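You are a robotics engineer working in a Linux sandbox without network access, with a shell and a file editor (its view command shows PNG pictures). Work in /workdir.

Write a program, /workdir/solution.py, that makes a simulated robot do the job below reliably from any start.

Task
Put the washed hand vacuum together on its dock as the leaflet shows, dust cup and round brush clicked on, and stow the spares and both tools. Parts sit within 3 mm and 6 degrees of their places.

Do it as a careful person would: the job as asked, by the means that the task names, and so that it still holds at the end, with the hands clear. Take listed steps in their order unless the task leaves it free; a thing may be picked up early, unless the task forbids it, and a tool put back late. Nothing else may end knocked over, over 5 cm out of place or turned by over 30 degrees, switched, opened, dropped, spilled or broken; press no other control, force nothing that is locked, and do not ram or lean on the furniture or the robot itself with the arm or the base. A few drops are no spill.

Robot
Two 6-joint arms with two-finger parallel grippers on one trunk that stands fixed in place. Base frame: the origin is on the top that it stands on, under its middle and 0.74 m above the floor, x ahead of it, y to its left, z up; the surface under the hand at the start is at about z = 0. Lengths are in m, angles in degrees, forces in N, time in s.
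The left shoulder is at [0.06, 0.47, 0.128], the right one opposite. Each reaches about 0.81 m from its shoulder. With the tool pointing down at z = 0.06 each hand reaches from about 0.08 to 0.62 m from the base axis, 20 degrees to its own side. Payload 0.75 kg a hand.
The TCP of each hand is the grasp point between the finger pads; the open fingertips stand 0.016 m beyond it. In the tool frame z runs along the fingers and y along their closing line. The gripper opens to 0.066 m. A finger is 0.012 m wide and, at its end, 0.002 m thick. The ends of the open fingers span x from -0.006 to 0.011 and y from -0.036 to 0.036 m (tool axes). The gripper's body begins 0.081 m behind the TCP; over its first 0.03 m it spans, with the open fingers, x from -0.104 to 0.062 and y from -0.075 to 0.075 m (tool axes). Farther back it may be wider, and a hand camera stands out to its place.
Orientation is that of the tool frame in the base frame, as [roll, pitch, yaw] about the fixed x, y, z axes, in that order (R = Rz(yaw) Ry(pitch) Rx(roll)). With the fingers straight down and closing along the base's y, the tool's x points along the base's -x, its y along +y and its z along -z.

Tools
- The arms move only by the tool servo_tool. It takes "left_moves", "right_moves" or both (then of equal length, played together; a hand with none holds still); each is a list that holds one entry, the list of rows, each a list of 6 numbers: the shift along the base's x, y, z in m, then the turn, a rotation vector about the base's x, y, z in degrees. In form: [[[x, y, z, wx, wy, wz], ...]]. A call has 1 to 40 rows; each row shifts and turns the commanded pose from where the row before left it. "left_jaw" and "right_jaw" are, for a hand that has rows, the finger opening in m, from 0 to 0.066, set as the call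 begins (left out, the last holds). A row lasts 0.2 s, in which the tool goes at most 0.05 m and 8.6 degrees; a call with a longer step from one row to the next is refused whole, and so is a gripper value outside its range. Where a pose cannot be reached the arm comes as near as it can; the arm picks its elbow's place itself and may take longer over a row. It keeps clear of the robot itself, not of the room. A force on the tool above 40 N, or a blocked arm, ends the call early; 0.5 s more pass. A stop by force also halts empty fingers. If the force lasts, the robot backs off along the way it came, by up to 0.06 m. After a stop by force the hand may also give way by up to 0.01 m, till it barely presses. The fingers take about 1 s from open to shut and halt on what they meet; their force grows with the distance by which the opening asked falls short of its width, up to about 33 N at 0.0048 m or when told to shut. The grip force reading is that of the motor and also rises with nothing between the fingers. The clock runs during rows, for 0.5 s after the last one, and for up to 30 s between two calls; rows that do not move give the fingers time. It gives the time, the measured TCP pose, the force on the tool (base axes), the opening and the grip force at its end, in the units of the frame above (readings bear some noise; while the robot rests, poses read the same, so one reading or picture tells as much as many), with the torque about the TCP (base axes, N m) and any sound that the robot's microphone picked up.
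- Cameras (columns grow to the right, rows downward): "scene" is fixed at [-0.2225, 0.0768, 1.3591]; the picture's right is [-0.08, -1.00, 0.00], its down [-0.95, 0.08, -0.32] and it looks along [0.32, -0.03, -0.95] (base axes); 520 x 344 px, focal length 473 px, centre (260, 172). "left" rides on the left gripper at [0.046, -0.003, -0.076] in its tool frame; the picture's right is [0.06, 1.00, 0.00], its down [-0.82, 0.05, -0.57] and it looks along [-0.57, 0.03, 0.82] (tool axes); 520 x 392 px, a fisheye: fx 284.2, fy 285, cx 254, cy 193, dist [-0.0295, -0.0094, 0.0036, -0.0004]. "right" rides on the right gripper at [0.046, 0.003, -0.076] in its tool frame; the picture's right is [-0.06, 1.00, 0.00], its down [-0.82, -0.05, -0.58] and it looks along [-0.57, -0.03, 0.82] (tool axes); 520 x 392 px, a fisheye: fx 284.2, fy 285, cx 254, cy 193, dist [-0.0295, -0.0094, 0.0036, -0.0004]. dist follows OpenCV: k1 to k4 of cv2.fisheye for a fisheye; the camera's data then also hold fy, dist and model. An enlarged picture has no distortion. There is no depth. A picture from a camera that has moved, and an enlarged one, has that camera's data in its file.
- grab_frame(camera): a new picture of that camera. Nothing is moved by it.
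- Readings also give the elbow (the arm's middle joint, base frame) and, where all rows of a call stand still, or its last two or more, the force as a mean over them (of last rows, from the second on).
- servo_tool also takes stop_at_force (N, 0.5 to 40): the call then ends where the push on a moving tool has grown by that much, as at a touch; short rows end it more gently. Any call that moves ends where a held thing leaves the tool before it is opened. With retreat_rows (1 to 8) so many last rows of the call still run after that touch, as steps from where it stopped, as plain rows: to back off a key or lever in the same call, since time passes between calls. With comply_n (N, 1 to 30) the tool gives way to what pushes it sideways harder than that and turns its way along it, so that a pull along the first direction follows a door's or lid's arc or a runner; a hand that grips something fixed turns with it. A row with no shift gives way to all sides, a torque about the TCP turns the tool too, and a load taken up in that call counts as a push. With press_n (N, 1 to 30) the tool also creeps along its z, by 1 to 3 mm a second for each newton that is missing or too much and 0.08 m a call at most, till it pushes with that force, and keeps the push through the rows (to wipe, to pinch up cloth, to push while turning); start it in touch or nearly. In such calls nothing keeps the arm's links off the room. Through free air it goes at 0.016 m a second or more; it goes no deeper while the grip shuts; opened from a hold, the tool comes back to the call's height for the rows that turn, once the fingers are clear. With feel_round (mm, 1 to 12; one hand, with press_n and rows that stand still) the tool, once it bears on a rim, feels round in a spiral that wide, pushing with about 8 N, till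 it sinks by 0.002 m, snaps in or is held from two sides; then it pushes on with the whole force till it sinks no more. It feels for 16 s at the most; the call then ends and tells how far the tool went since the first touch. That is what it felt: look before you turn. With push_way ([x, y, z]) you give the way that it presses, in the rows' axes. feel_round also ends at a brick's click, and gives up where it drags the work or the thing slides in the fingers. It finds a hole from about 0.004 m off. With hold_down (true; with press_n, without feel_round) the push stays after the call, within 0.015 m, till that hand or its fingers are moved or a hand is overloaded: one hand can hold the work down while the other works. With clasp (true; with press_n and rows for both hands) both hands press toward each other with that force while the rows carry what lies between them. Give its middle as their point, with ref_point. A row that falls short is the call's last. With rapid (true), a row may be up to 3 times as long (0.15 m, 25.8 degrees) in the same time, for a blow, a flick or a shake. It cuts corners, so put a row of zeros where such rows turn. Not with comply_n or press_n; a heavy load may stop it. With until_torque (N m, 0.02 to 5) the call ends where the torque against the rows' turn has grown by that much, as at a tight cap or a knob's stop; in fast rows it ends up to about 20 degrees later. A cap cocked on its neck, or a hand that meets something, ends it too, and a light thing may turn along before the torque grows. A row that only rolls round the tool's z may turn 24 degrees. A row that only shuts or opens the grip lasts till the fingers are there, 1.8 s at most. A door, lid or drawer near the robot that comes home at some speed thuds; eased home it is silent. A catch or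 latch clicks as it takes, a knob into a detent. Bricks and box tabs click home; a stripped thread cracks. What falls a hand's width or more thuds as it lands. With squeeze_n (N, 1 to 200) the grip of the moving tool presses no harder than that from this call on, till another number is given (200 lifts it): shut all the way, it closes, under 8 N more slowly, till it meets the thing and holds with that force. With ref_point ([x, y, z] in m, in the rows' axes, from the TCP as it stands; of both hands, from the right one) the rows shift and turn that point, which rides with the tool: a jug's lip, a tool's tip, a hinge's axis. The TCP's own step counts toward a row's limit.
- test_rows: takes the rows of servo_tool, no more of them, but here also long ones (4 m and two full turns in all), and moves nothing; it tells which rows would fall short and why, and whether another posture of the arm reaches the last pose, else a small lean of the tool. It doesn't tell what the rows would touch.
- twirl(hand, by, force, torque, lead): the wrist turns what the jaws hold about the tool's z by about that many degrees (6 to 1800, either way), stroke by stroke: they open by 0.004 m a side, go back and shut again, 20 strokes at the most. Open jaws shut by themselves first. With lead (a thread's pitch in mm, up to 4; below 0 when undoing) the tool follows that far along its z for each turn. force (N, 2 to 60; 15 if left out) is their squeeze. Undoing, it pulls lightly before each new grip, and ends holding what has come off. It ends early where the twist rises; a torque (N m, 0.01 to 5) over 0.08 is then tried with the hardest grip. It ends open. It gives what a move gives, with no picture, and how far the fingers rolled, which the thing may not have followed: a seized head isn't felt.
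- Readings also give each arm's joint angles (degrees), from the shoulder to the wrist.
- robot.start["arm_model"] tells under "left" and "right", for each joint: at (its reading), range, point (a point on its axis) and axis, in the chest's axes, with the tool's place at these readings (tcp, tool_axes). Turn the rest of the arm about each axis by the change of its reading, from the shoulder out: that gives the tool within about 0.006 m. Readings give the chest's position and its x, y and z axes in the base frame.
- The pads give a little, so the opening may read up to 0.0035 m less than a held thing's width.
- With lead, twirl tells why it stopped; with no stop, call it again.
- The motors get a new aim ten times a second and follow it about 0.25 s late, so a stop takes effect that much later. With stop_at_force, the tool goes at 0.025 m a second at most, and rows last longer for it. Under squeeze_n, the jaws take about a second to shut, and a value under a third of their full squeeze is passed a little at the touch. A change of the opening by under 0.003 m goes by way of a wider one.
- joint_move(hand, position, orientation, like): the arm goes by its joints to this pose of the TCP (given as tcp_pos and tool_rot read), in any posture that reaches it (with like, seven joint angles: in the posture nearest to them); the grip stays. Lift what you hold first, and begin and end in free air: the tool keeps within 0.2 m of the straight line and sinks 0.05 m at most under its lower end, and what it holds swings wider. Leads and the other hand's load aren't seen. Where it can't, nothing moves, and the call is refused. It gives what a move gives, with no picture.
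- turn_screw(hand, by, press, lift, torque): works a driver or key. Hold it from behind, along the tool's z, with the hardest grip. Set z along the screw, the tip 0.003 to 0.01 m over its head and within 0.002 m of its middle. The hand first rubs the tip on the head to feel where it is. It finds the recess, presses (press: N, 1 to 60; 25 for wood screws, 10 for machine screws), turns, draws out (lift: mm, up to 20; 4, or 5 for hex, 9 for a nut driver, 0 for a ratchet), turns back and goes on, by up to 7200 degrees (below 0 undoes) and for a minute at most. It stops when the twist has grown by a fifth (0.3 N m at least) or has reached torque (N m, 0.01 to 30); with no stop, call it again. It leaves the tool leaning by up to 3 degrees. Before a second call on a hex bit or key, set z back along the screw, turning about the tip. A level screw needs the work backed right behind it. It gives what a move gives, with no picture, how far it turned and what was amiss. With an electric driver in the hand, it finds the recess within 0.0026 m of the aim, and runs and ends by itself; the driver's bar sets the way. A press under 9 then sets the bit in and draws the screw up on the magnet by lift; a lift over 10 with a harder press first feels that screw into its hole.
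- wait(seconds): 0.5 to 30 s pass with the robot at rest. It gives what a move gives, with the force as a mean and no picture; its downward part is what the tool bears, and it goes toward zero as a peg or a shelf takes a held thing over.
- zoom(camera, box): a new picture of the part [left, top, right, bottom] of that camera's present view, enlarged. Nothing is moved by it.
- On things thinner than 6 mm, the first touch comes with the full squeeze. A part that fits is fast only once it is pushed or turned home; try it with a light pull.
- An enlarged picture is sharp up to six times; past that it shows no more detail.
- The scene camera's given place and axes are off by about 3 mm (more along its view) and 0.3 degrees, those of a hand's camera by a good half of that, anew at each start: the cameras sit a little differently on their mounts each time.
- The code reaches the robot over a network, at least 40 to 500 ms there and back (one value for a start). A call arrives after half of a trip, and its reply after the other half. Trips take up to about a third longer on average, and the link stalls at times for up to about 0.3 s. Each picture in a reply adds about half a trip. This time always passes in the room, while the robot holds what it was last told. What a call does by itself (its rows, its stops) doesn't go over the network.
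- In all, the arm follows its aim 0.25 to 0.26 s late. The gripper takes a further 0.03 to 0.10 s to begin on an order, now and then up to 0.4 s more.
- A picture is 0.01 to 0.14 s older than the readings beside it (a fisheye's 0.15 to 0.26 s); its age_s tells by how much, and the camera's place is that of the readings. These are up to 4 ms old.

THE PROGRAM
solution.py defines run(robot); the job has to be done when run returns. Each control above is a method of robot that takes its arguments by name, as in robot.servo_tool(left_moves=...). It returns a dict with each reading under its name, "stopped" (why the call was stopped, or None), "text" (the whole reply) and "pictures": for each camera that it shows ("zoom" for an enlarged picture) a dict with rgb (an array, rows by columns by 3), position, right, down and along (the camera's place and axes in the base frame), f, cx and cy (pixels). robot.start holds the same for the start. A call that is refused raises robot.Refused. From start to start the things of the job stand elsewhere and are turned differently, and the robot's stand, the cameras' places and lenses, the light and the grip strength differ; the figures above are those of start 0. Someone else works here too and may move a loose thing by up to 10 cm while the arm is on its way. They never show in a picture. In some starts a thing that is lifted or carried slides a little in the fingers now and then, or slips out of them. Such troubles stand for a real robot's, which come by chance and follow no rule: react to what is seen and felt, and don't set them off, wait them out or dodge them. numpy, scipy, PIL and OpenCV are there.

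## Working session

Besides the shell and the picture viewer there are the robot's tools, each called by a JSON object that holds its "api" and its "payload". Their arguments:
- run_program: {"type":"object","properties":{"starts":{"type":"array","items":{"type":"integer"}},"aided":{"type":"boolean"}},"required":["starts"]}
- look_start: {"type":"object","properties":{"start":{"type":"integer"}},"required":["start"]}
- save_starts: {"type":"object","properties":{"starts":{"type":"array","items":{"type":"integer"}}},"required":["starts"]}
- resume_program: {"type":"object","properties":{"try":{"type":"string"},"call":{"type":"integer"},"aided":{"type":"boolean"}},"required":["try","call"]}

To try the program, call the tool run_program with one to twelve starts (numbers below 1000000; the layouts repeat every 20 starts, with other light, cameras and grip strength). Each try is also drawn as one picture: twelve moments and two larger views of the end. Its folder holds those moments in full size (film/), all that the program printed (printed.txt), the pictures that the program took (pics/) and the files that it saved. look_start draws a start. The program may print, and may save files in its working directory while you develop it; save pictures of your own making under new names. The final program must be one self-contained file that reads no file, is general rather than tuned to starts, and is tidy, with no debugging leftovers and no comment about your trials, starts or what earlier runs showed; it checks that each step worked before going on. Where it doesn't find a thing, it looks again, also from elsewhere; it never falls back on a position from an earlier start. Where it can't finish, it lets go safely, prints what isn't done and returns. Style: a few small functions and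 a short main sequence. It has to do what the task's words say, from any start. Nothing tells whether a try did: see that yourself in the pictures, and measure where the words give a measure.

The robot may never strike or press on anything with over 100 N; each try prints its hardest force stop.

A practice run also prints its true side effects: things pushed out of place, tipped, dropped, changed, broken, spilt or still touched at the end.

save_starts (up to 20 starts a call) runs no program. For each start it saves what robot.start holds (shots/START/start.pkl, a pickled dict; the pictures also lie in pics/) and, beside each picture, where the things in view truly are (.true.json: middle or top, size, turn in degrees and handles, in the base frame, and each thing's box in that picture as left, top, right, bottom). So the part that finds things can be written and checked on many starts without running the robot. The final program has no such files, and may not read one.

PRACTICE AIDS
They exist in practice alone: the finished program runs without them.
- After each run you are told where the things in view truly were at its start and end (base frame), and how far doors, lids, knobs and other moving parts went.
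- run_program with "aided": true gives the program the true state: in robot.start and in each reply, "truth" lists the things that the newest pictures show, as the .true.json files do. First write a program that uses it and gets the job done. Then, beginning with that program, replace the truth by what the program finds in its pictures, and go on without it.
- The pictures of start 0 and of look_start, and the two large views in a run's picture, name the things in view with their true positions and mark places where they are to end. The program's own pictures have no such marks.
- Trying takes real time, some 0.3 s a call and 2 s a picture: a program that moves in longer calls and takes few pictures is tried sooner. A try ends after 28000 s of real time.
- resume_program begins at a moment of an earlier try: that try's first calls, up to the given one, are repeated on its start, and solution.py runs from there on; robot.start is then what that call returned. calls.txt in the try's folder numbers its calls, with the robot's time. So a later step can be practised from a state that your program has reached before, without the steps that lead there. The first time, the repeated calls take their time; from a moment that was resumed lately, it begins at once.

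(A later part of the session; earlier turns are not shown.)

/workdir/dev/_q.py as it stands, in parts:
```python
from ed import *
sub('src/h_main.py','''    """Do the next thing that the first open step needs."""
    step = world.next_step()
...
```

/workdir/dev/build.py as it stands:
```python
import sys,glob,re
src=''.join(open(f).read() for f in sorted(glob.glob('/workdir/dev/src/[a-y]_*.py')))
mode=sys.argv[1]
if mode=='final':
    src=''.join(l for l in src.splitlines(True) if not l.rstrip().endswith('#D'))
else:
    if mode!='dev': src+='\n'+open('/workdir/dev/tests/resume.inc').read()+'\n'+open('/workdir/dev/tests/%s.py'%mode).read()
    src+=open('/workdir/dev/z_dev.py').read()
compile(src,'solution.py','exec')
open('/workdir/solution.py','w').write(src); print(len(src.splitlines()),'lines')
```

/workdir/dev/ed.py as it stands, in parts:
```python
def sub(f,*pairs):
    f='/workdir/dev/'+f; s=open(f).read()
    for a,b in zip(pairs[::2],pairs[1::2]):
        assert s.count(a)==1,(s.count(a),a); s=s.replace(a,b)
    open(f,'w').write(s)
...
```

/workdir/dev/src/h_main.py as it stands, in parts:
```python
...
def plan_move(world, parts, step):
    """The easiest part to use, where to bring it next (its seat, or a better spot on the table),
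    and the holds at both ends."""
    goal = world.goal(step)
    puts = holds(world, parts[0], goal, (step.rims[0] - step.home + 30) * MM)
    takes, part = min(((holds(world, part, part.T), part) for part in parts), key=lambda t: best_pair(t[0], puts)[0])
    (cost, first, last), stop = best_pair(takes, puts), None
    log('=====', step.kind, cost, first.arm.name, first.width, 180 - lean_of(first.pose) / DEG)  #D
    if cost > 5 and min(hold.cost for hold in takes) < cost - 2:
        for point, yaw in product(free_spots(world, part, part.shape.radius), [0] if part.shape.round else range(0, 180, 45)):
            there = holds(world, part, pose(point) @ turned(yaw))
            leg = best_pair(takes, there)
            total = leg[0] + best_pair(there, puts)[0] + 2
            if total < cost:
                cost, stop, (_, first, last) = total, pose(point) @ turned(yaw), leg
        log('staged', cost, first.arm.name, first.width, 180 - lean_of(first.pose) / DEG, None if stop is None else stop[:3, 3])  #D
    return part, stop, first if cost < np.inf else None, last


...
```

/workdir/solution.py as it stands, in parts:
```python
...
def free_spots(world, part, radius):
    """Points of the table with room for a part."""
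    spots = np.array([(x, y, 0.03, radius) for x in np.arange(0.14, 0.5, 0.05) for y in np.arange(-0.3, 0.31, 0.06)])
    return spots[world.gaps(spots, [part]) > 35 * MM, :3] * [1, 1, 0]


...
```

```bash
cd /workdir/dev; python3 - <<'E'
from ed import *
sub('src/h_main.py',"""        for point, yaw in product(free_spots(world, part, part.shape.radius), [0] if part.shape.round else range(0, 180, 45)):
""","""        yaws = [0] if part.shape.round else range(0, 180, 45)
        for point, yaw in product(free_spots(world, part, part.shape.radius), yaws):
""")
E
python3 build.py final; grep -n "log(\|#D\|tru(" ../solution.py; awk 'length>120' ../solution.py | wc -l; sed -n 1,760p ../solution.py
```

```text
1889 lines
1173:        tone = np.log((view.tone - 25) * self.gain.astype(np.float32) + 0.15) @ TO_TONE
0
from collections import namedtuple
from contextlib import suppress
from itertools import chain, product

import cv2
import numpy as np
from scipy.spatial.distance import cdist
from scipy.spatial.transform import Rotation

MM = 0.001
DEG = np.pi / 180
UP = np.array([0.0, 0.0, 1.0])


# ---------------------------------------------------------------- poses

def pose(shift=(0, 0, 0), turn=(0, 0, 0)):
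    """A 4x4 pose from a position and a rotation vector."""
    T = np.eye(4)
    T[:3, :3] = cv2.Rodrigues(np.asarray(turn, float))[0]
    T[:3, 3] = shift
    return T


def turned(degrees):
    return pose(turn=UP * degrees * DEG)


def inv(T):
    return np.linalg.inv(T)


def carry(T, points):
    return points @ T[:3, :3].T + T[:3, 3]


def turn_of(T):
    return Rotation.from_matrix(T[:3, :3]).as_rotvec()


def moved(T, step):
    """T shifted by step[:3] and turned about its own origin by step[3:], in base axes."""
    out = pose(turn=step[3:]) @ T if len(step) > 3 else T.copy()
    out[:3, 3] = T[:3, 3] + step[:3]
    return out


def step_between(A, B):
    return np.r_[B[:3, 3] - A[:3, 3], turn_of(B @ inv(A))]


def norm(v):
    return np.sqrt(np.einsum('...i,...i', v, v))


def unit(v):
    return v / (norm(v)[..., None] + 1e-12)


def yaw_of(T):
    return np.arctan2(T[1, 0], T[0, 0])


def lean_of(T):
    return np.arccos(np.clip(T[2, 2], -1, 1))


# ---------------------------------------------------------------- shapes

# Log brightness, warmth and greenness of each surface, and how much they vary. The clear dust cup
# looks like smoke in front of the table and like haze in front of something white.
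COLOURS = {
    'wood': [(0.03, 0.5, 0.02), (0.28, 0.085, 0.04)],
    'white': [(0.5, 0.17, 0.01), (0.35, 0.1, 0.04)],
    'grey': [(-0.05, 0.13, 0), (0.3, 0.08, 0.04)],
    'black': [(-0.85, 0.17, 0), (0.28, 0.17, 0.05)],
    'steel': [(0.2, 0.22, 0.01), (0.45, 0.13, 0.04)],
    'smoke': [(-0.16, 0.23, 0.02), (0.2, 0.09, 0.04)],
    'haze': [(0.22, 0.04, 0.025), (0.2, 0.06, 0.03)],
    'copper': [(-0.2, 0.7, -0.02), (0.35, 0.22, 0.05)],
    'orange': [(0, 1.25, 0.03), (0.3, 0.2, 0.06)],
    'red': [(-0.1, 1, -0.36), (0.3, 0.2, 0.09)],
    'blue': [(-0.25, -0.43, -0.07), (0.35, 0.15, 0.05)],
    'green': [(-0.25, -0.03, 0.5), (0.35, 0.15, 0.1)],
    'felt': [(-0.3, 0, 0.21), (0.25, 0.12, 0.055)],
    'print': [(0.35, 0.14, 0.01), (0.6, 0.1, 0.04)],
    'drab': [(-0.3, 0.1, 0), (1.2, 0.25, 0.06)],
}
COLOUR_NUMBER = {name: number for number, name in enumerate(COLOURS)}


def outline(z, half_x, half_y, corner):
    """48 points round a rounded rectangle; a circle if all three sizes are equal."""
    angle = (np.arange(48) + 0.5) * np.pi / 24
    way = np.c_[np.cos(angle), np.sin(angle)]
    return np.c_[np.sign(way) * [half_x - corner, half_y - corner] + corner * way, np.full(48, z)]


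def section(row):
    """(z, radius) or (z, half x, half y, corner radius) in mm, as four numbers in m."""
    sizes = [v for v in row if not isinstance(v, str)]
    return np.array(sizes if len(sizes) == 4 else sizes + sizes[1:] * 2, float) * MM


def edge_samples(start, end, side_a, side_b, sharp, spacing):
    """Rows of (point, direction, the normals to both sides, sharpness) along line pieces."""
    run = np.r_[0, np.cumsum(norm(end - start))]
    spots = np.interp(np.arange(spacing / 2, run[-1] - 1e-9, spacing), run, np.arange(len(run)))
    piece, along = spots.astype(int), (end - start)[spots.astype(int)]
    return np.c_[start[piece] + (spots - piece)[:, None] * along, unit(along), side_a[piece], side_b[piece],
                 np.full(len(piece), sharp)]


def side_gap(x, y, half_x, half_y, corner):
    dx, dy = abs(x) - half_x + corner, abs(y) - half_y + corner
    return np.hypot(dx.clip(0), dy.clip(0)) + np.maximum(dx, dy).clip(None, 0) - corner


class Solid:
    """A stack of sections. A section that names a colour shows as an edge, with that colour
    above it. Marks are patches on the two end faces; a bore runs from its section to the top."""

    def __init__(self, rows, marks=(), bore=None, spacing=2.03):
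        self.rows = np.array([section(row) for row in rows])
        self.inward, self.bore = None, bore and section(bore)
        self.edges = self.find_edges(rows, marks, spacing * MM)
        self.skin = self.find_skin(rows, marks, 1.3 * spacing * MM)

    def at(self, shift, turn=(0, 0, 0)):
        """Shift and turn the solid within its shape, in mm and degrees."""
        T = pose(np.array(shift) * MM, np.array(turn) * DEG)
        self.inward, turning = inv(T), T[:3, :3].T
        self.edges[:, :3], self.skin[:, :3] = carry(T, self.edges[:, :3]), carry(T, self.skin[:, :3])
        self.edges[:, 3:12] = self.edges[:, 3:12] @ np.kron(np.eye(3), turning)
        self.skin[:, 5:] = self.skin[:, 5:] @ turning
        return self

    def find_edges(self, rows, marks, spacing):
        rings = np.array([outline(*row) for row in self.rows])
        after = np.roll(rings, -1, axis=1)
        top = np.tile(UP, (48, 1))
        walls = unit(np.cross(after[:-1] - rings[1:], after[1:] - rings[:-1]))
        faces = [-top, *walls, top]
        edges = [edge_samples(rings[i], after[i], faces[i], faces[i + 1], isinstance(row[-1], str), spacing)
                 for i, row in enumerate(rows)]
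        edges += [edge_samples(rings[i], rings[i + 1], wall, np.roll(wall, 1, axis=0), 0, spacing)
                  for i, wall in enumerate(walls)]
        for x, row in marks:
            ring, face = outline(*section(row)) + [x * MM, 0, 0], top if row[0] else faces[0]
            edges.append(edge_samples(ring, np.roll(ring, -1, axis=0), face, face, 1, spacing))
        return np.vstack(edges)

    def find_skin(self, rows, marks, spacing):
        """Rows of (point, radius, colour number, normal) of spots that cover the surface."""
        half = np.array([*self.rows[:, 1:3].max(axis=0), self.rows[-1, 0] / 2])
        grid = np.stack(np.meshgrid(*[-np.arange(-h, h + spacing, spacing) for h in half]), axis=-1).reshape(-1, 3)
        grid += UP * half
        near = grid[abs(self.gap(grid)) < spacing / 2]
        normals = unit(np.array([self.gap(near + d) - self.gap(near - d) for d in np.eye(3) * spacing / 2]).T)
        points = near - normals * self.gap(near)[:, None]
        colour = np.zeros(len(points))
        for row in rows:
            if row[-1] in COLOURS:
                colour[points[:, 2] > (row[0] - 0.1) * MM] = COLOUR_NUMBER[row[-1]]
        for x, row in marks:
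            inside = side_gap(points[:, 0] - x * MM, points[:, 1], *section(row)[1:]) < 0
            colour[inside & (abs(points[:, 2] - row[0] * MM) < MM)] = COLOUR_NUMBER[row[-1]]
        return np.c_[points, np.full(len(points), spacing), colour, normals]

    def gap(self, points):
        """About how far points lie outside the solid (below 0: inside)."""
        x, y, z = np.moveaxis(points if self.inward is None else carry(self.inward, points), -1, 0)
        side = side_gap(x, y, *(np.interp(z, self.rows[:, 0], self.rows[:, i]) for i in (1, 2, 3)))
        above = np.maximum(z - self.rows[-1, 0], self.rows[0, 0] - z)
        gap = np.hypot(side.clip(0), above.clip(0)) + np.maximum(side, above).clip(None, 0)
        if self.bore is None:
            return gap
        return np.maximum(gap, np.minimum(z - self.bore[0], -side_gap(x, y, *self.bore[1:])))


class Shape:
    def __init__(self, *solids, clear=False):
        self.solids, self.clear = solids, clear
        self.edges = np.vstack([solid.edges for solid in solids])
        self.skin = np.random.default_rng(0).permutation(np.vstack([solid.skin for solid in solids]))
        self.height = self.edges[:, 2].max()
        self.middle = UP * self.height / 2
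        self.radius = norm(self.edges[:, :2]).max()
        self.reach = np.hypot(self.radius, self.height / 2)
        self.round = bool(np.all(solids[0].rows[:, 1] == solids[0].rows[:, 2]))

    def gap(self, points):
        return np.min([solid.gap(points) for solid in self.solids], axis=0)

    def hides(self, points, eye, margin):
        """Which points the shape hides from an eye (all in its own frame)."""
        ray = unit(eye - points)
        to_middle = self.middle - points
        nearest = np.sum(to_middle * ray, axis=1)
        ball = self.reach + abs(margin)
        half = np.sqrt((ball ** 2 - norm(to_middle) ** 2 + nearest ** 2).clip(0))
        first, last = (nearest - half).clip(MM), np.minimum(nearest + half, norm(eye - points))
        hidden = last > first
        if hidden.any():
            depth = np.linspace(first[hidden], last[hidden], 32)[..., None]
            hidden[hidden] = self.gap(points[hidden] + depth * ray[hidden]).min(axis=0) < margin
        return hidden

    def seen_edges(self, eye):
        """Points and directions of the lines that the shape shows to an eye in its own frame."""
        E = self.edges
        ray = eye - E[:, :3]
        front_a, front_b = np.sum(ray * E[:, 6:9], axis=1) > 0, np.sum(ray * E[:, 9:12], axis=1) > 0
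        E = E[(front_a != front_b) | (E[:, 12] > 0) & (front_a | self.clear)]
        if not self.clear:
            E = E[~self.hides(E[:, :3], eye, -0.15 * MM)]
        return E[:, :3], E[:, 3:6]


PEG = [(32, 11, 'grey'), (50, 11), (52, 10, 'grey')]
SHAPES = {
    'dock': Shape(Solid([(0, 147.5, 52.5, 10.5, 'black'), (8.5, 147.5, 52.5, 10.5),
                         (8.51, 150, 55, 12.3, 'white'), (32, 150, 55, 12.3, 'white')],
                        [(-122, (32, 15.8, 'black')), (-66, (32, 20.8, 15.8, 0.1, 'black')),
                         (0, (32, 23.3, 'black'))], spacing=4),
                  Solid(PEG).at([64, 0, 0]), Solid(PEG).at([116, 0, 0])),
    'motor': Shape(Solid([(0, 19.7, 'white'), (4, 22.5), (66, 22.5), (88.5, 27), (114, 27, 'copper'),
                          (121, 27, 'white'), (125, 27), (125.01, 22.5), (131, 22.5), (133, 21.1)],
                         [(0, (133, 14.1, 'white'))], bore=(109, 13.5))),
    'disc': Shape(Solid([(0, 11, 'green'), (1.2, 12.4), (10.9, 12.4), (12.1, 11.2)], [(0, (12.3, 10.15, 'felt'))])),
    'filter': Shape(Solid([(0, 11.2, 'orange'), (2, 12.7), (12, 12.7), (12.01, 14.9), (16, 14.9, 'white'),
                           (50, 14.9, 'orange'), (53, 14.9), (55, 13)])),
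    'guard': Shape(Solid([(0, 19.6, 'steel'), (48.8, 19.6), (52, 17, 'steel')], [(0, (0, 16.6, 'steel'))])),
    'cup': Shape(Solid([(0, 27.6, 'smoke'), (6.2, 27.6, 'smoke'), (6.21, 27), (68, 27), (77, 23.5), (85, 11.2),
                        (103, 11.2), (105, 10)]), clear=True),
    'brush': Shape(Solid([(0, 15.5, 'black'), (22.2, 15.5, 'copper'), (26.4, 15.5, 'black'), (34, 20.5),
                          (41.5, 20.3), (56, 22)])),
    'battery': Shape(Solid([(0, 18.4, 13.4, 0.5, 'black'), (1.5, 20, 15, 2), (52, 20, 15, 2, 'red'),
                            (60.5, 20, 15, 2.5), (62, 18.5, 13.5, 1)])),
    'crevice': Shape(Solid([(0, 15.4, 'grey'), (26, 15.4), (46, 13.6, 7, 4.5), (115, 12, 5, 3, 'grey')],
                           [(0, (0, 12, 'grey')), (0, (115.1, 10, 3, 0.1, 'black'))])),
    'upholstery': Shape(Solid([(0, 15.4, 'blue'), (26, 15.4), (50, 10, 28, 6.5), (60, 8, 28, 1.5, 'blue')],
                              [(0, (0, 12, 'blue')), (0, (60.1, 7.9, 26, 0.1, 'black'))])),
}

# ---------------------------------------------------------------- pictures

class View:
    """A picture with its camera; frame is the camera's pose (x right, y down, z ahead)."""

    def __init__(self, picture):
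        self.rgb = picture['rgb'].astype(np.float32)
        self.frame = np.eye(4)
        self.frame[:3, :3] = Rotation.from_matrix(
            np.array([picture[axis] for axis in ('right', 'down', 'along')]).T).as_matrix()
        self.frame[:3, 3] = picture['position']
        self.focal = np.array([picture['f'], picture.get('fy', picture['f'])])
        self.centre = np.array([picture['cx'], picture['cy']]) - 0.5
        self.fisheye = picture['dist'] if picture.get('model') == 'fisheye' else None
        self.free = np.zeros(self.rgb.shape[:2], np.float32)
        self.free[3:-3, 3:-3] = 1
        if self.fisheye is not None:
            rows, columns = np.indices(self.free.shape)
            self.free *= np.hypot(columns - self.centre[0], rows - self.centre[1]) < 0.96 * self.focal[0]
        self.blockers, self.balls = [], np.zeros((0, 4))
        self.tone = cv2.GaussianBlur(self.rgb + 25, (0, 0), 0.8)

    def project(self, points):
        x, y, z = np.moveaxis(carry(inv(self.frame), points), -1, 0)
        if self.fisheye is None:
            scale = 1 / z.clip(1e-3)
        else:
            off = np.hypot(x, y) + 1e-9
            angle = np.arctan2(off, z)
            scale = angle * np.polyval([*self.fisheye[::-1], 1], angle.clip(0, 1.6) ** 2) / off
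        return np.stack([x * scale, y * scale], axis=-1) * self.focal + self.centre

    def lines(self, points, directions):
        """Pixels of edge points, and the way across the edge at each."""
        pixels = self.project(points)
        along = unit(self.project(points + 1e-4 * directions) - pixels)
        return pixels, along[..., ::-1] * [1, -1]

    def box(self, points):
        """The part of the picture to enlarge so that it shows the points."""
        pixels, size = self.project(points), np.array(self.free.shape[::-1])
        form = size if self.fisheye is None else size[[1, 1]]
        half = form * np.clip((np.ptp(pixels, axis=0) / form).max(), 1 / 6, 1) / 2
        middle = np.clip((pixels.min(axis=0) + pixels.max(axis=0)) / 2, half, size - half)
        return np.round(np.r_[middle - half, middle + half]).astype(int).tolist()


def snap(robot, camera, box=None):
    if box is None:
        return View(robot.grab_frame(camera=camera)['pictures'][camera])
    return View(robot.zoom(camera=camera, box=box)['pictures']['zoom'])


def around(T, radius, low, high):
    """Points on two rings about a pose's z axis."""
    return carry(T, np.vstack([outline(z, radius, radius, radius)[::4] for z in (low, high)]))


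def sample(image, pixels):
    flat = pixels.reshape(-1, 2).astype(np.float32)
    grid = np.resize(flat, (len(flat) // 1000 + 1, 1000, 2))
    values = cv2.remap(image, grid, None, cv2.INTER_LINEAR, borderMode=cv2.BORDER_REPLICATE)
    return values.reshape(-1, *image.shape[2:])[:len(flat)].reshape(pixels.shape[:-1] + image.shape[2:])


def in_sight(eye, points, solids, balls):
    """Which points are hidden neither by solids (shape, pose) nor by balls."""
    ray, to_ball = points - eye, balls[:, :3] - eye
    along = np.clip(unit(ray) @ to_ball.T, 0, norm(ray)[:, None])
    seen = np.all(norm(to_ball - along[..., None] * unit(ray)[:, None]) > balls[:, 3], axis=1)
    for shape, T in solids:
        if not shape.clear:
            seen[seen] = ~shape.hides(carry(inv(T), points[seen]), carry(inv(T), eye), 0.8 * MM)
    return seen


def edges_in_view(view, things, T, others=()):
< truncated lines 326-466 >
...st."""
    finger = [(3, 1, 13, 3.5), (4, 3, 5, 5), (5, 4.5, -4, 6), (6, 7, -15, 8), (7, 10, -28, 11),
              (9, 14, -42, 13), (18, 17, -57, 14), (8, 18, -70, 14)]
    balls = [(2.5 + i * x, j * (y + opening / MM / 2), z, r)
             for x, y, z, r in finger for i in (-1, 1) for j in (-1, 1)]
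    balls += [(x, y, -90, 17) for x in (-6, 11) for y in np.linspace(-65, 65, 8)]
    balls += [(-3, 0, z, 37) for z in range(-118, -205, -28)]
    balls += [(54, 0, -82, 13), (35, 0, -86, 9), (-50, 0, -128, 22)]
    balls += [(x, y, z, 22) for x, z in ((-72, -127), (-93, -121)) for y in (-8, 8)]
    return np.array(balls) * MM


def about(axis, angles):
    return Rotation.from_euler(axis, angles).as_matrix()


def lever(arm):
    """Turns a small motion of a body into the same motion told for a point that lies arm farther."""
    return np.block([[np.eye(3), np.cross(arm, np.eye(3))], [np.zeros((3, 3)), np.eye(3)]])


def doubt_moved(doubt, arm):
    return lever(arm) @ doubt @ lever(arm).T


def give(q):
    """How far the joints sag under the arm's weight, and how far friction holds them back."""
    upper, fore, hand = np.sin(np.cumsum(q[[1, 2, 4]]))
    weight = np.array([0, 0.6 * upper + 0.4 * fore + 0.1 * hand, fore + 0.25 * hand, 0, hand, 0])
    return (weight * [0, 1.8, 0.35, 0, 0.3, 0] * DEG,
            (abs(weight) * [0, 0.95, 0, 0, 0, 0] + [0.16, 0.45, 0.45, 0.1, 0.17, 0.15]) * DEG)


class Arm:
    """One arm. It keeps track of how its true pose differs from the readings (error, doubt),
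    of the joint angles that its motors are told (aim) and of how far they fall short (trim).
    It is adrift while the aim is only roughly known, as after a move that was cut short."""

    def __init__(self, robot, name, team):
        self.robot, self.name, self.team = robot, name, team
        model = robot.start['arm_model'][name]
        joints = np.array([*model['point'][1:6:2], model['tcp']])
        self.shoulder = joints[0] + robot.start['chest position']
        self.lengths = norm(np.diff(joints, axis=0))
        self.error, self.doubt = ERROR_MEAN, ERROR_DOUBT.copy()
        self.load = self.grip = self.first_grip = self.held_width = self.empty_trim = None
        self.clicked, self.adrift, self.free_height, self.sounds = False, False, 0, ''
        self.read(robot.start)
        self.aim, self.trim = self.q - give(self.q)[0] / 2, np.array([0, 0.4, 0, 0, 0, 0]) * DEG
        zero = (self.q - np.delete(model['at'], 2) * DEG) * [0, 1, 1, 0, 0, 0]
        self.low, self.high = np.delete(model['range'], 2, axis=0).T * DEG + zero
        self.low[[2, 4]] = 12 * DEG, 6 * DEG
        self.lens = View(robot.start['pictures'][name])
        self.mount = self.find_mount(self.lens)
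        self.lens.frame = self.mount @ inv(self.reading) @ self.lens.frame

    def read(self, reply):
        self.reading = pose(reply[self.name + '_tcp_pos'])
        self.reading[:3, :3] = about('xyz', np.array(reply[self.name + '_tool_rot']) * DEG)
        self.q = self.solve(self.reading[None])[0]
        self.opening = reply[self.name + '_opening']
        self.place_tool()

    def place_tool(self):
        self.tool = self.posture(self.q[None])[0][0]
        if self.load:
            self.load.T = self.tool @ self.grip

    @property
    def other(self):
        return self.team[self is self.team[0]]

    def fingers(self, shape):
        return [(shape, pose([PAD[0], side * (self.opening / 2 + 0.6 * MM), 16 * MM],
                             [np.pi + side * 11.8 * DEG, 0, 0])) for side in (1, -1)]

    def find_mount(self, view):
        """How far the camera sits off its given place on the tool, from where it sees the fingers."""
        fit = locate(view, self.fingers(FINGER_END), self.reading, doubt_of(2, 2, 0.15, 0.15), tries=[2])
        return inv(fit.T) @ self.reading if fit.score > 0.35 else np.eye(4)

    def look(self, at=None):
        """A picture from the hand; if points are given, one that is enlarged to show them."""
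        view = snap(self.robot, self.name, None if at is None else self.lens.box(carry(inv(self.tool), at)))
        view.frame = self.tool @ self.mount @ inv(self.reading) @ view.frame
        view.blockers = [(shape, inv(view.frame) @ self.tool @ place) for shape, place in self.fingers(FINGER)]
        view.balls = self.other.body()
        return view

    def rates(self, T):
        """How a pose that rides on the tool changes with each of the arm's errors."""
        poses = self.posture(self.q + 1e-5 * np.eye(6))[0]
        joints = np.array([step_between(self.tool, S) for S in poses]).T / 1e-5
        return lever((T - self.tool)[:3, 3]) @ np.c_[joints, np.eye(6, 3), np.eye(6)]

    def doubt_at(self, T):
        return self.rates(T) @ self.doubt @ self.rates(T).T

    def loosen(self, T, doubt):
        self.doubt[9:, 9:] += doubt_moved(doubt, (self.tool - T)[:3, 3])

    def correct(self, seeming, true, doubt):
        """Take in that what seemed to this arm to have one pose truly has another, within a doubt."""
        before, tool = self.doubt_at(true), true @ inv(seeming) @ self.tool
        gain = self.doubt @ self.rates(true).T @ inv(before)
        self.doubt = self.doubt - gain @ (before - doubt) @ gain.T
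        self.error = self.error + gain @ step_between(seeming, true)
        self.place_tool()
        self.error[REST] += step_between(self.tool, tool)
        self.place_tool()

    def solve(self, poses):
        """Joint angles for read poses; a pose out of reach gets a straight elbow."""
        upper, fore, hand = self.lengths
        wrist = poses[:, :3, 3] - hand * poses[:, :3, 2] - self.shoulder
        waist = np.arctan2(wrist[:, 1], wrist[:, 0])
        elbow = np.arccos(np.clip((norm(wrist) ** 2 - upper ** 2 - fore ** 2) / (2 * upper * fore), -1, 1))
        lift = (np.arctan2(norm(wrist[:, :2]), wrist[:, 2])
                - np.arctan2(fore * np.sin(elbow), upper + fore * np.cos(elbow)))
        M = about('ZY', np.c_[waist, lift + elbow]).transpose(0, 2, 1) @ poses[:, :3, :3]
        return np.c_[waist, lift, elbow, np.arctan2(M[:, 1, 2], M[:, 0, 2]),
                     np.arccos(M[:, 2, 2].clip(-1, 1)), np.arctan2(M[:, 2, 1], -M[:, 2, 0])]

    def joints_for(self, poses):
        """Joint readings for true poses."""
        poses = np.array(poses)
        poses[:, :3, :3] = pose(turn=-self.error[12:])[:3, :3] @ poses[:, :3, :3]
        poses[:, :3, 3] -= self.error[6:9] + self.error[9:12]
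        return self.solve(poses) - self.error[:6]

    def forward(self, q):
        """Read poses, elbows and wrists for rows of joint angles."""
        upper, fore, hand = self.lengths
        elbow = self.shoulder + upper * about('ZY', q[:, :2])[:, :, 2]
        forearm = about('ZY', np.c_[q[:, 0], q[:, 1] + q[:, 2]])
        wrist = elbow + fore * forearm[:, :, 2]
        poses = np.tile(np.eye(4), (len(q), 1, 1))
        poses[:, :3, :3] = forearm @ about('ZYZ', q[:, 3:])
        poses[:, :3, 3] = wrist + hand * poses[:, :3, 2]
        return poses, elbow, wrist

    def posture(self, q):
        """True poses, elbows and wrists for rows of joint readings."""
        poses, elbow, wrist = self.forward(q + self.error[:6])
        shift = self.error[6:9] + self.error[9:12]
        poses[:, :3, :3] = pose(turn=self.error[12:])[:3, :3] @ poses[:, :3, :3]
        poses[:, :3, 3] += shift
        return poses, elbow + shift, wrist + shift

    def leeway(self, q):
        return np.minimum(q - self.low, self.high - q).min(axis=1)

    def balls(self, q, hand):
        """For rows of joint angles, the balls of the hand given and those that fill the forearm."""
        poses, elbow, wrist = self.posture(q)
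        centres = np.hstack([hand[:, :3] @ poses[:, :3, :3].transpose(0, 2, 1) + poses[:, None, :3, 3],
                             wrist[:, None] + np.linspace(0.1, 1, 8)[:, None] * (elbow - wrist)[:, None]])
        radii = np.r_[hand[:, 3], [0.04] * 3, [0.058] * 3, [0.07] * 2]
        return np.dstack([centres, np.tile(radii, (len(q), 1))])

    def body(self):
        """Balls that fill the whole arm as it stands."""
        upper = about('ZY', self.q[:2] - [0, 11.3 * DEG])[:, 2] * np.linspace(0.02, 0.3, 15)[:, None]
        return np.vstack([self.balls(self.q[None], gripper_balls(self.opening))[0],
                          np.c_[self.shoulder + upper, [0.05] * 3 + [0.037] * 9 + [0.052] * 3]])

    def send(self, rows, **options):
        """One call of the servo."""
        before = self.q
        reply = self.robot.servo_tool(**{self.name + '_moves': [np.round(rows, 6).tolist()]}, **options)
        heard = str(reply.get('heard') or '')
        self.sounds += heard
        for arm in self.team:
            arm.read(reply)
            arm.clicked |= 'snap' in heard
        kept = np.exp(-abs(self.q - before).max() / (40 * DEG) * REST)
        self.error = self.error * kept
        self.doubt = self.doubt * np.outer(kept, kept) + ERROR_DOUBT * (1 - kept ** 2)
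        self.place_tool()
        reply['short'] = bool(reply['stopped']) or 'out of reach' in reply['text']
        if reply['short']:
            self.aim, self.adrift = self.q - give(self.q)[0] + self.trim, True
        if self.load and (self.opening < 0.7 * self.held_width or 'left the tool' in str(reply['stopped'])):
            part = self.unload()
            self.set_jaw(self.held_width)
            raise Slip(f'the {part.kind} slipped out of the fingers', part)
        return reply

    def load_with(self, part):
        self.grip = self.first_grip = inv(self.tool) @ part.T
        self.load, self.held_width, self.empty_trim = part, self.opening, self.trim

    def unload(self):
        part, self.load, self.trim = self.load, None, self.empty_trim
        return part

    def drive(self, aims, rest=1, **options):
        """Tell the motors a series of joint angles, then rest for some rows."""
        rows = np.vstack([rows_through(self.forward(np.array([self.aim, *aims]))[0]), np.zeros((rest, 6))])
        self.aim = aims[-1]
        for first in range(0, len(rows), 40):
            reply = self.send(rows[first:first + 40], **options)
            if reply['short']:
                break
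        return reply

    def follow(self, path, pace=25 * MM, free=True, **options):
        """Go along a path of joint angles, leading each joint by what it gives.
        In free air, what is left over at the end sets the trim or the aim right."""
        path = np.vstack([self.q, path])
        size = np.maximum(norm(np.diff(self.forward(path)[0][:, :3, 3], axis=0)) / pace,
                          abs(np.diff(path, axis=0)).max(axis=1) / (8 * DEG))
        clock = np.r_[0, np.cumsum(size + 1e-9)]
        ticks = np.linspace(0, clock[-1], int(clock[-1]) + 2)
        path = np.array([np.interp(ticks, clock, joint) for joint in path.T]).T
        sag, band = give(self.q)
        side, aims = np.clip((self.aim - self.trim + sag - self.q) / band, -0.8, 0.8), []
        for before, q in zip(path, path[1:]):
            sag, band = give(q)
            side = np.clip(side + (q - before) / (0.05 * band + 0.04 * DEG), -1, 1)
            aims.append(q - sag + band * side + self.trim)
        reply = self.drive(aims, 3 if pace > 10 * MM else 1, **options)
        miss = path[-1] - self.q
        if free and reply['short'] and abs(miss).max() > DEG:
            raise Trouble('the arm fell short of its goal')
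        if free and not reply['short'] and reply[self.name + '_wrist_force'][2] < TOUCH_FORCE:
            if self.adrift or abs(miss).max() > 2 * DEG:
                self.aim, self.adrift = self.aim - miss, False
            else:
                self.trim = np.clip(self.trim + 0.3 * miss / max(1, abs(miss).max() / DEG), -3 * DEG, 3 * DEG)
        return reply

    def line(self, start, end):
        """Joint angles along the straight way between two true poses."""
        step = step_between(start, end)
        count = int(max(norm(step[:3]) / (8 * MM), norm(step[3:]) / (4 * DEG))) + 1
        return self.joints_for([moved(start, step * (i + 1) / count) for i in range(count)])

    def go(self, T, pace=15 * MM, **options):
        path = self.line(self.tool, T)
        if self.leeway(path)[-1] < -5 * DEG or abs(np.diff([self.q, *path], axis=0)).max() > 1:
            raise Trouble('the pose is out of reach')
        return self.follow(path, pace, **options)

    def settle(self, T, within, tries=3, point=PAD):
        """Go to T till a point of the tool is within (sideways, up or down) of its place."""
        for _ in range(tries):
            miss = carry(T, point) - carry(self.tool, point)
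            turn = norm(step_between(self.tool, T)[3:])
            if norm(miss[:2]) < within[0] and abs(miss[2]) < within[1] and turn < DEG:
                return
            self.go(T)

    def retreat(self):
        """Back off from work that has failed: straight up with a part, else up and away."""
        way = UP if self.load else unit(UP - self.tool[:3, 2])
        rise, self.free_height = self.free_height - self.tool[2, 3], 0
        if rise > 12 * MM:
            self.go(moved(self.tool, way * rise / way[2]), 6 * MM)

    def jaw(self, opening):
        return {self.name + '_jaw': float(min(opening, OPEN))}

    def set_jaw(self, opening):
        for _ in range(3 if opening else 1):
            if abs(self.opening - min(opening, OPEN)) > 2 * MM:
                self.send(np.zeros((1, 6)), **self.jaw(opening))


def rows_through(poses):
    """Servo rows that lead through poses."""
    rows = []
    for A, B in zip(poses, poses[1:]):
        row = step_between(A, B) / [1, 1, 1, DEG, DEG, DEG]
        count = int(max(norm(row[:3]) / 0.049, norm(row[3:]) / 8.5)) + 1
        rows += [row / count] * count
    return np.array(rows)


# ---------------------------------------------------------------- the table and ways across it

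MAST = np.array([*[(-0.34 * (z - 90), 0, z, 28) for z in range(110, 530, 20)],
                 *[(-133, 0, z, 62) for z in range(560, 770, 40)]]) * MM
MAST_FOOT = Shape(Solid([(0, 49, 'drab'), (48, 49), (65, 44), (68, 34), (105, 30)], spacing=3))
ARM_FOOT = Shape(Solid([(0, 105, 'drab'), (13, 105)], spacing=5),
                 Solid([(0, 67, 'drab'), (80, 57), (90, 45), (165, 45)], spacing=5),
                 Solid([(0, 70, 47, 15, 'drab'), (55, 70, 47, 15)], spacing=5).at([-132, 0, 0]))
LEAFLET = Shape(Solid([(0, 210, 149, 0.5, 'print'), (1.5, 210, 149, 0.5)], spacing=8).at([0, -25, 132], [62, 0, 0]),
                Solid([(0, 210, 94, 0.5, 'print'), (1.5, 210, 94, 0.5)], spacing=8))
LEAFLET.edges = LEAFLET.solids[0].edges
WALL_BEHIND = 0.11
STOCK = ['dock', 'leaflet', 'motor', 'battery', 'upholstery', 'filter', 'filter', 'disc', 'brush', 'cup',
         'crevice', 'guard']


class Thing:
    """A thing on the table. It is doubtful if it may rest in any way; step is the one that has
    seated it, merit tells how well the scene camera has shown it, and not_at where it is not."""
```

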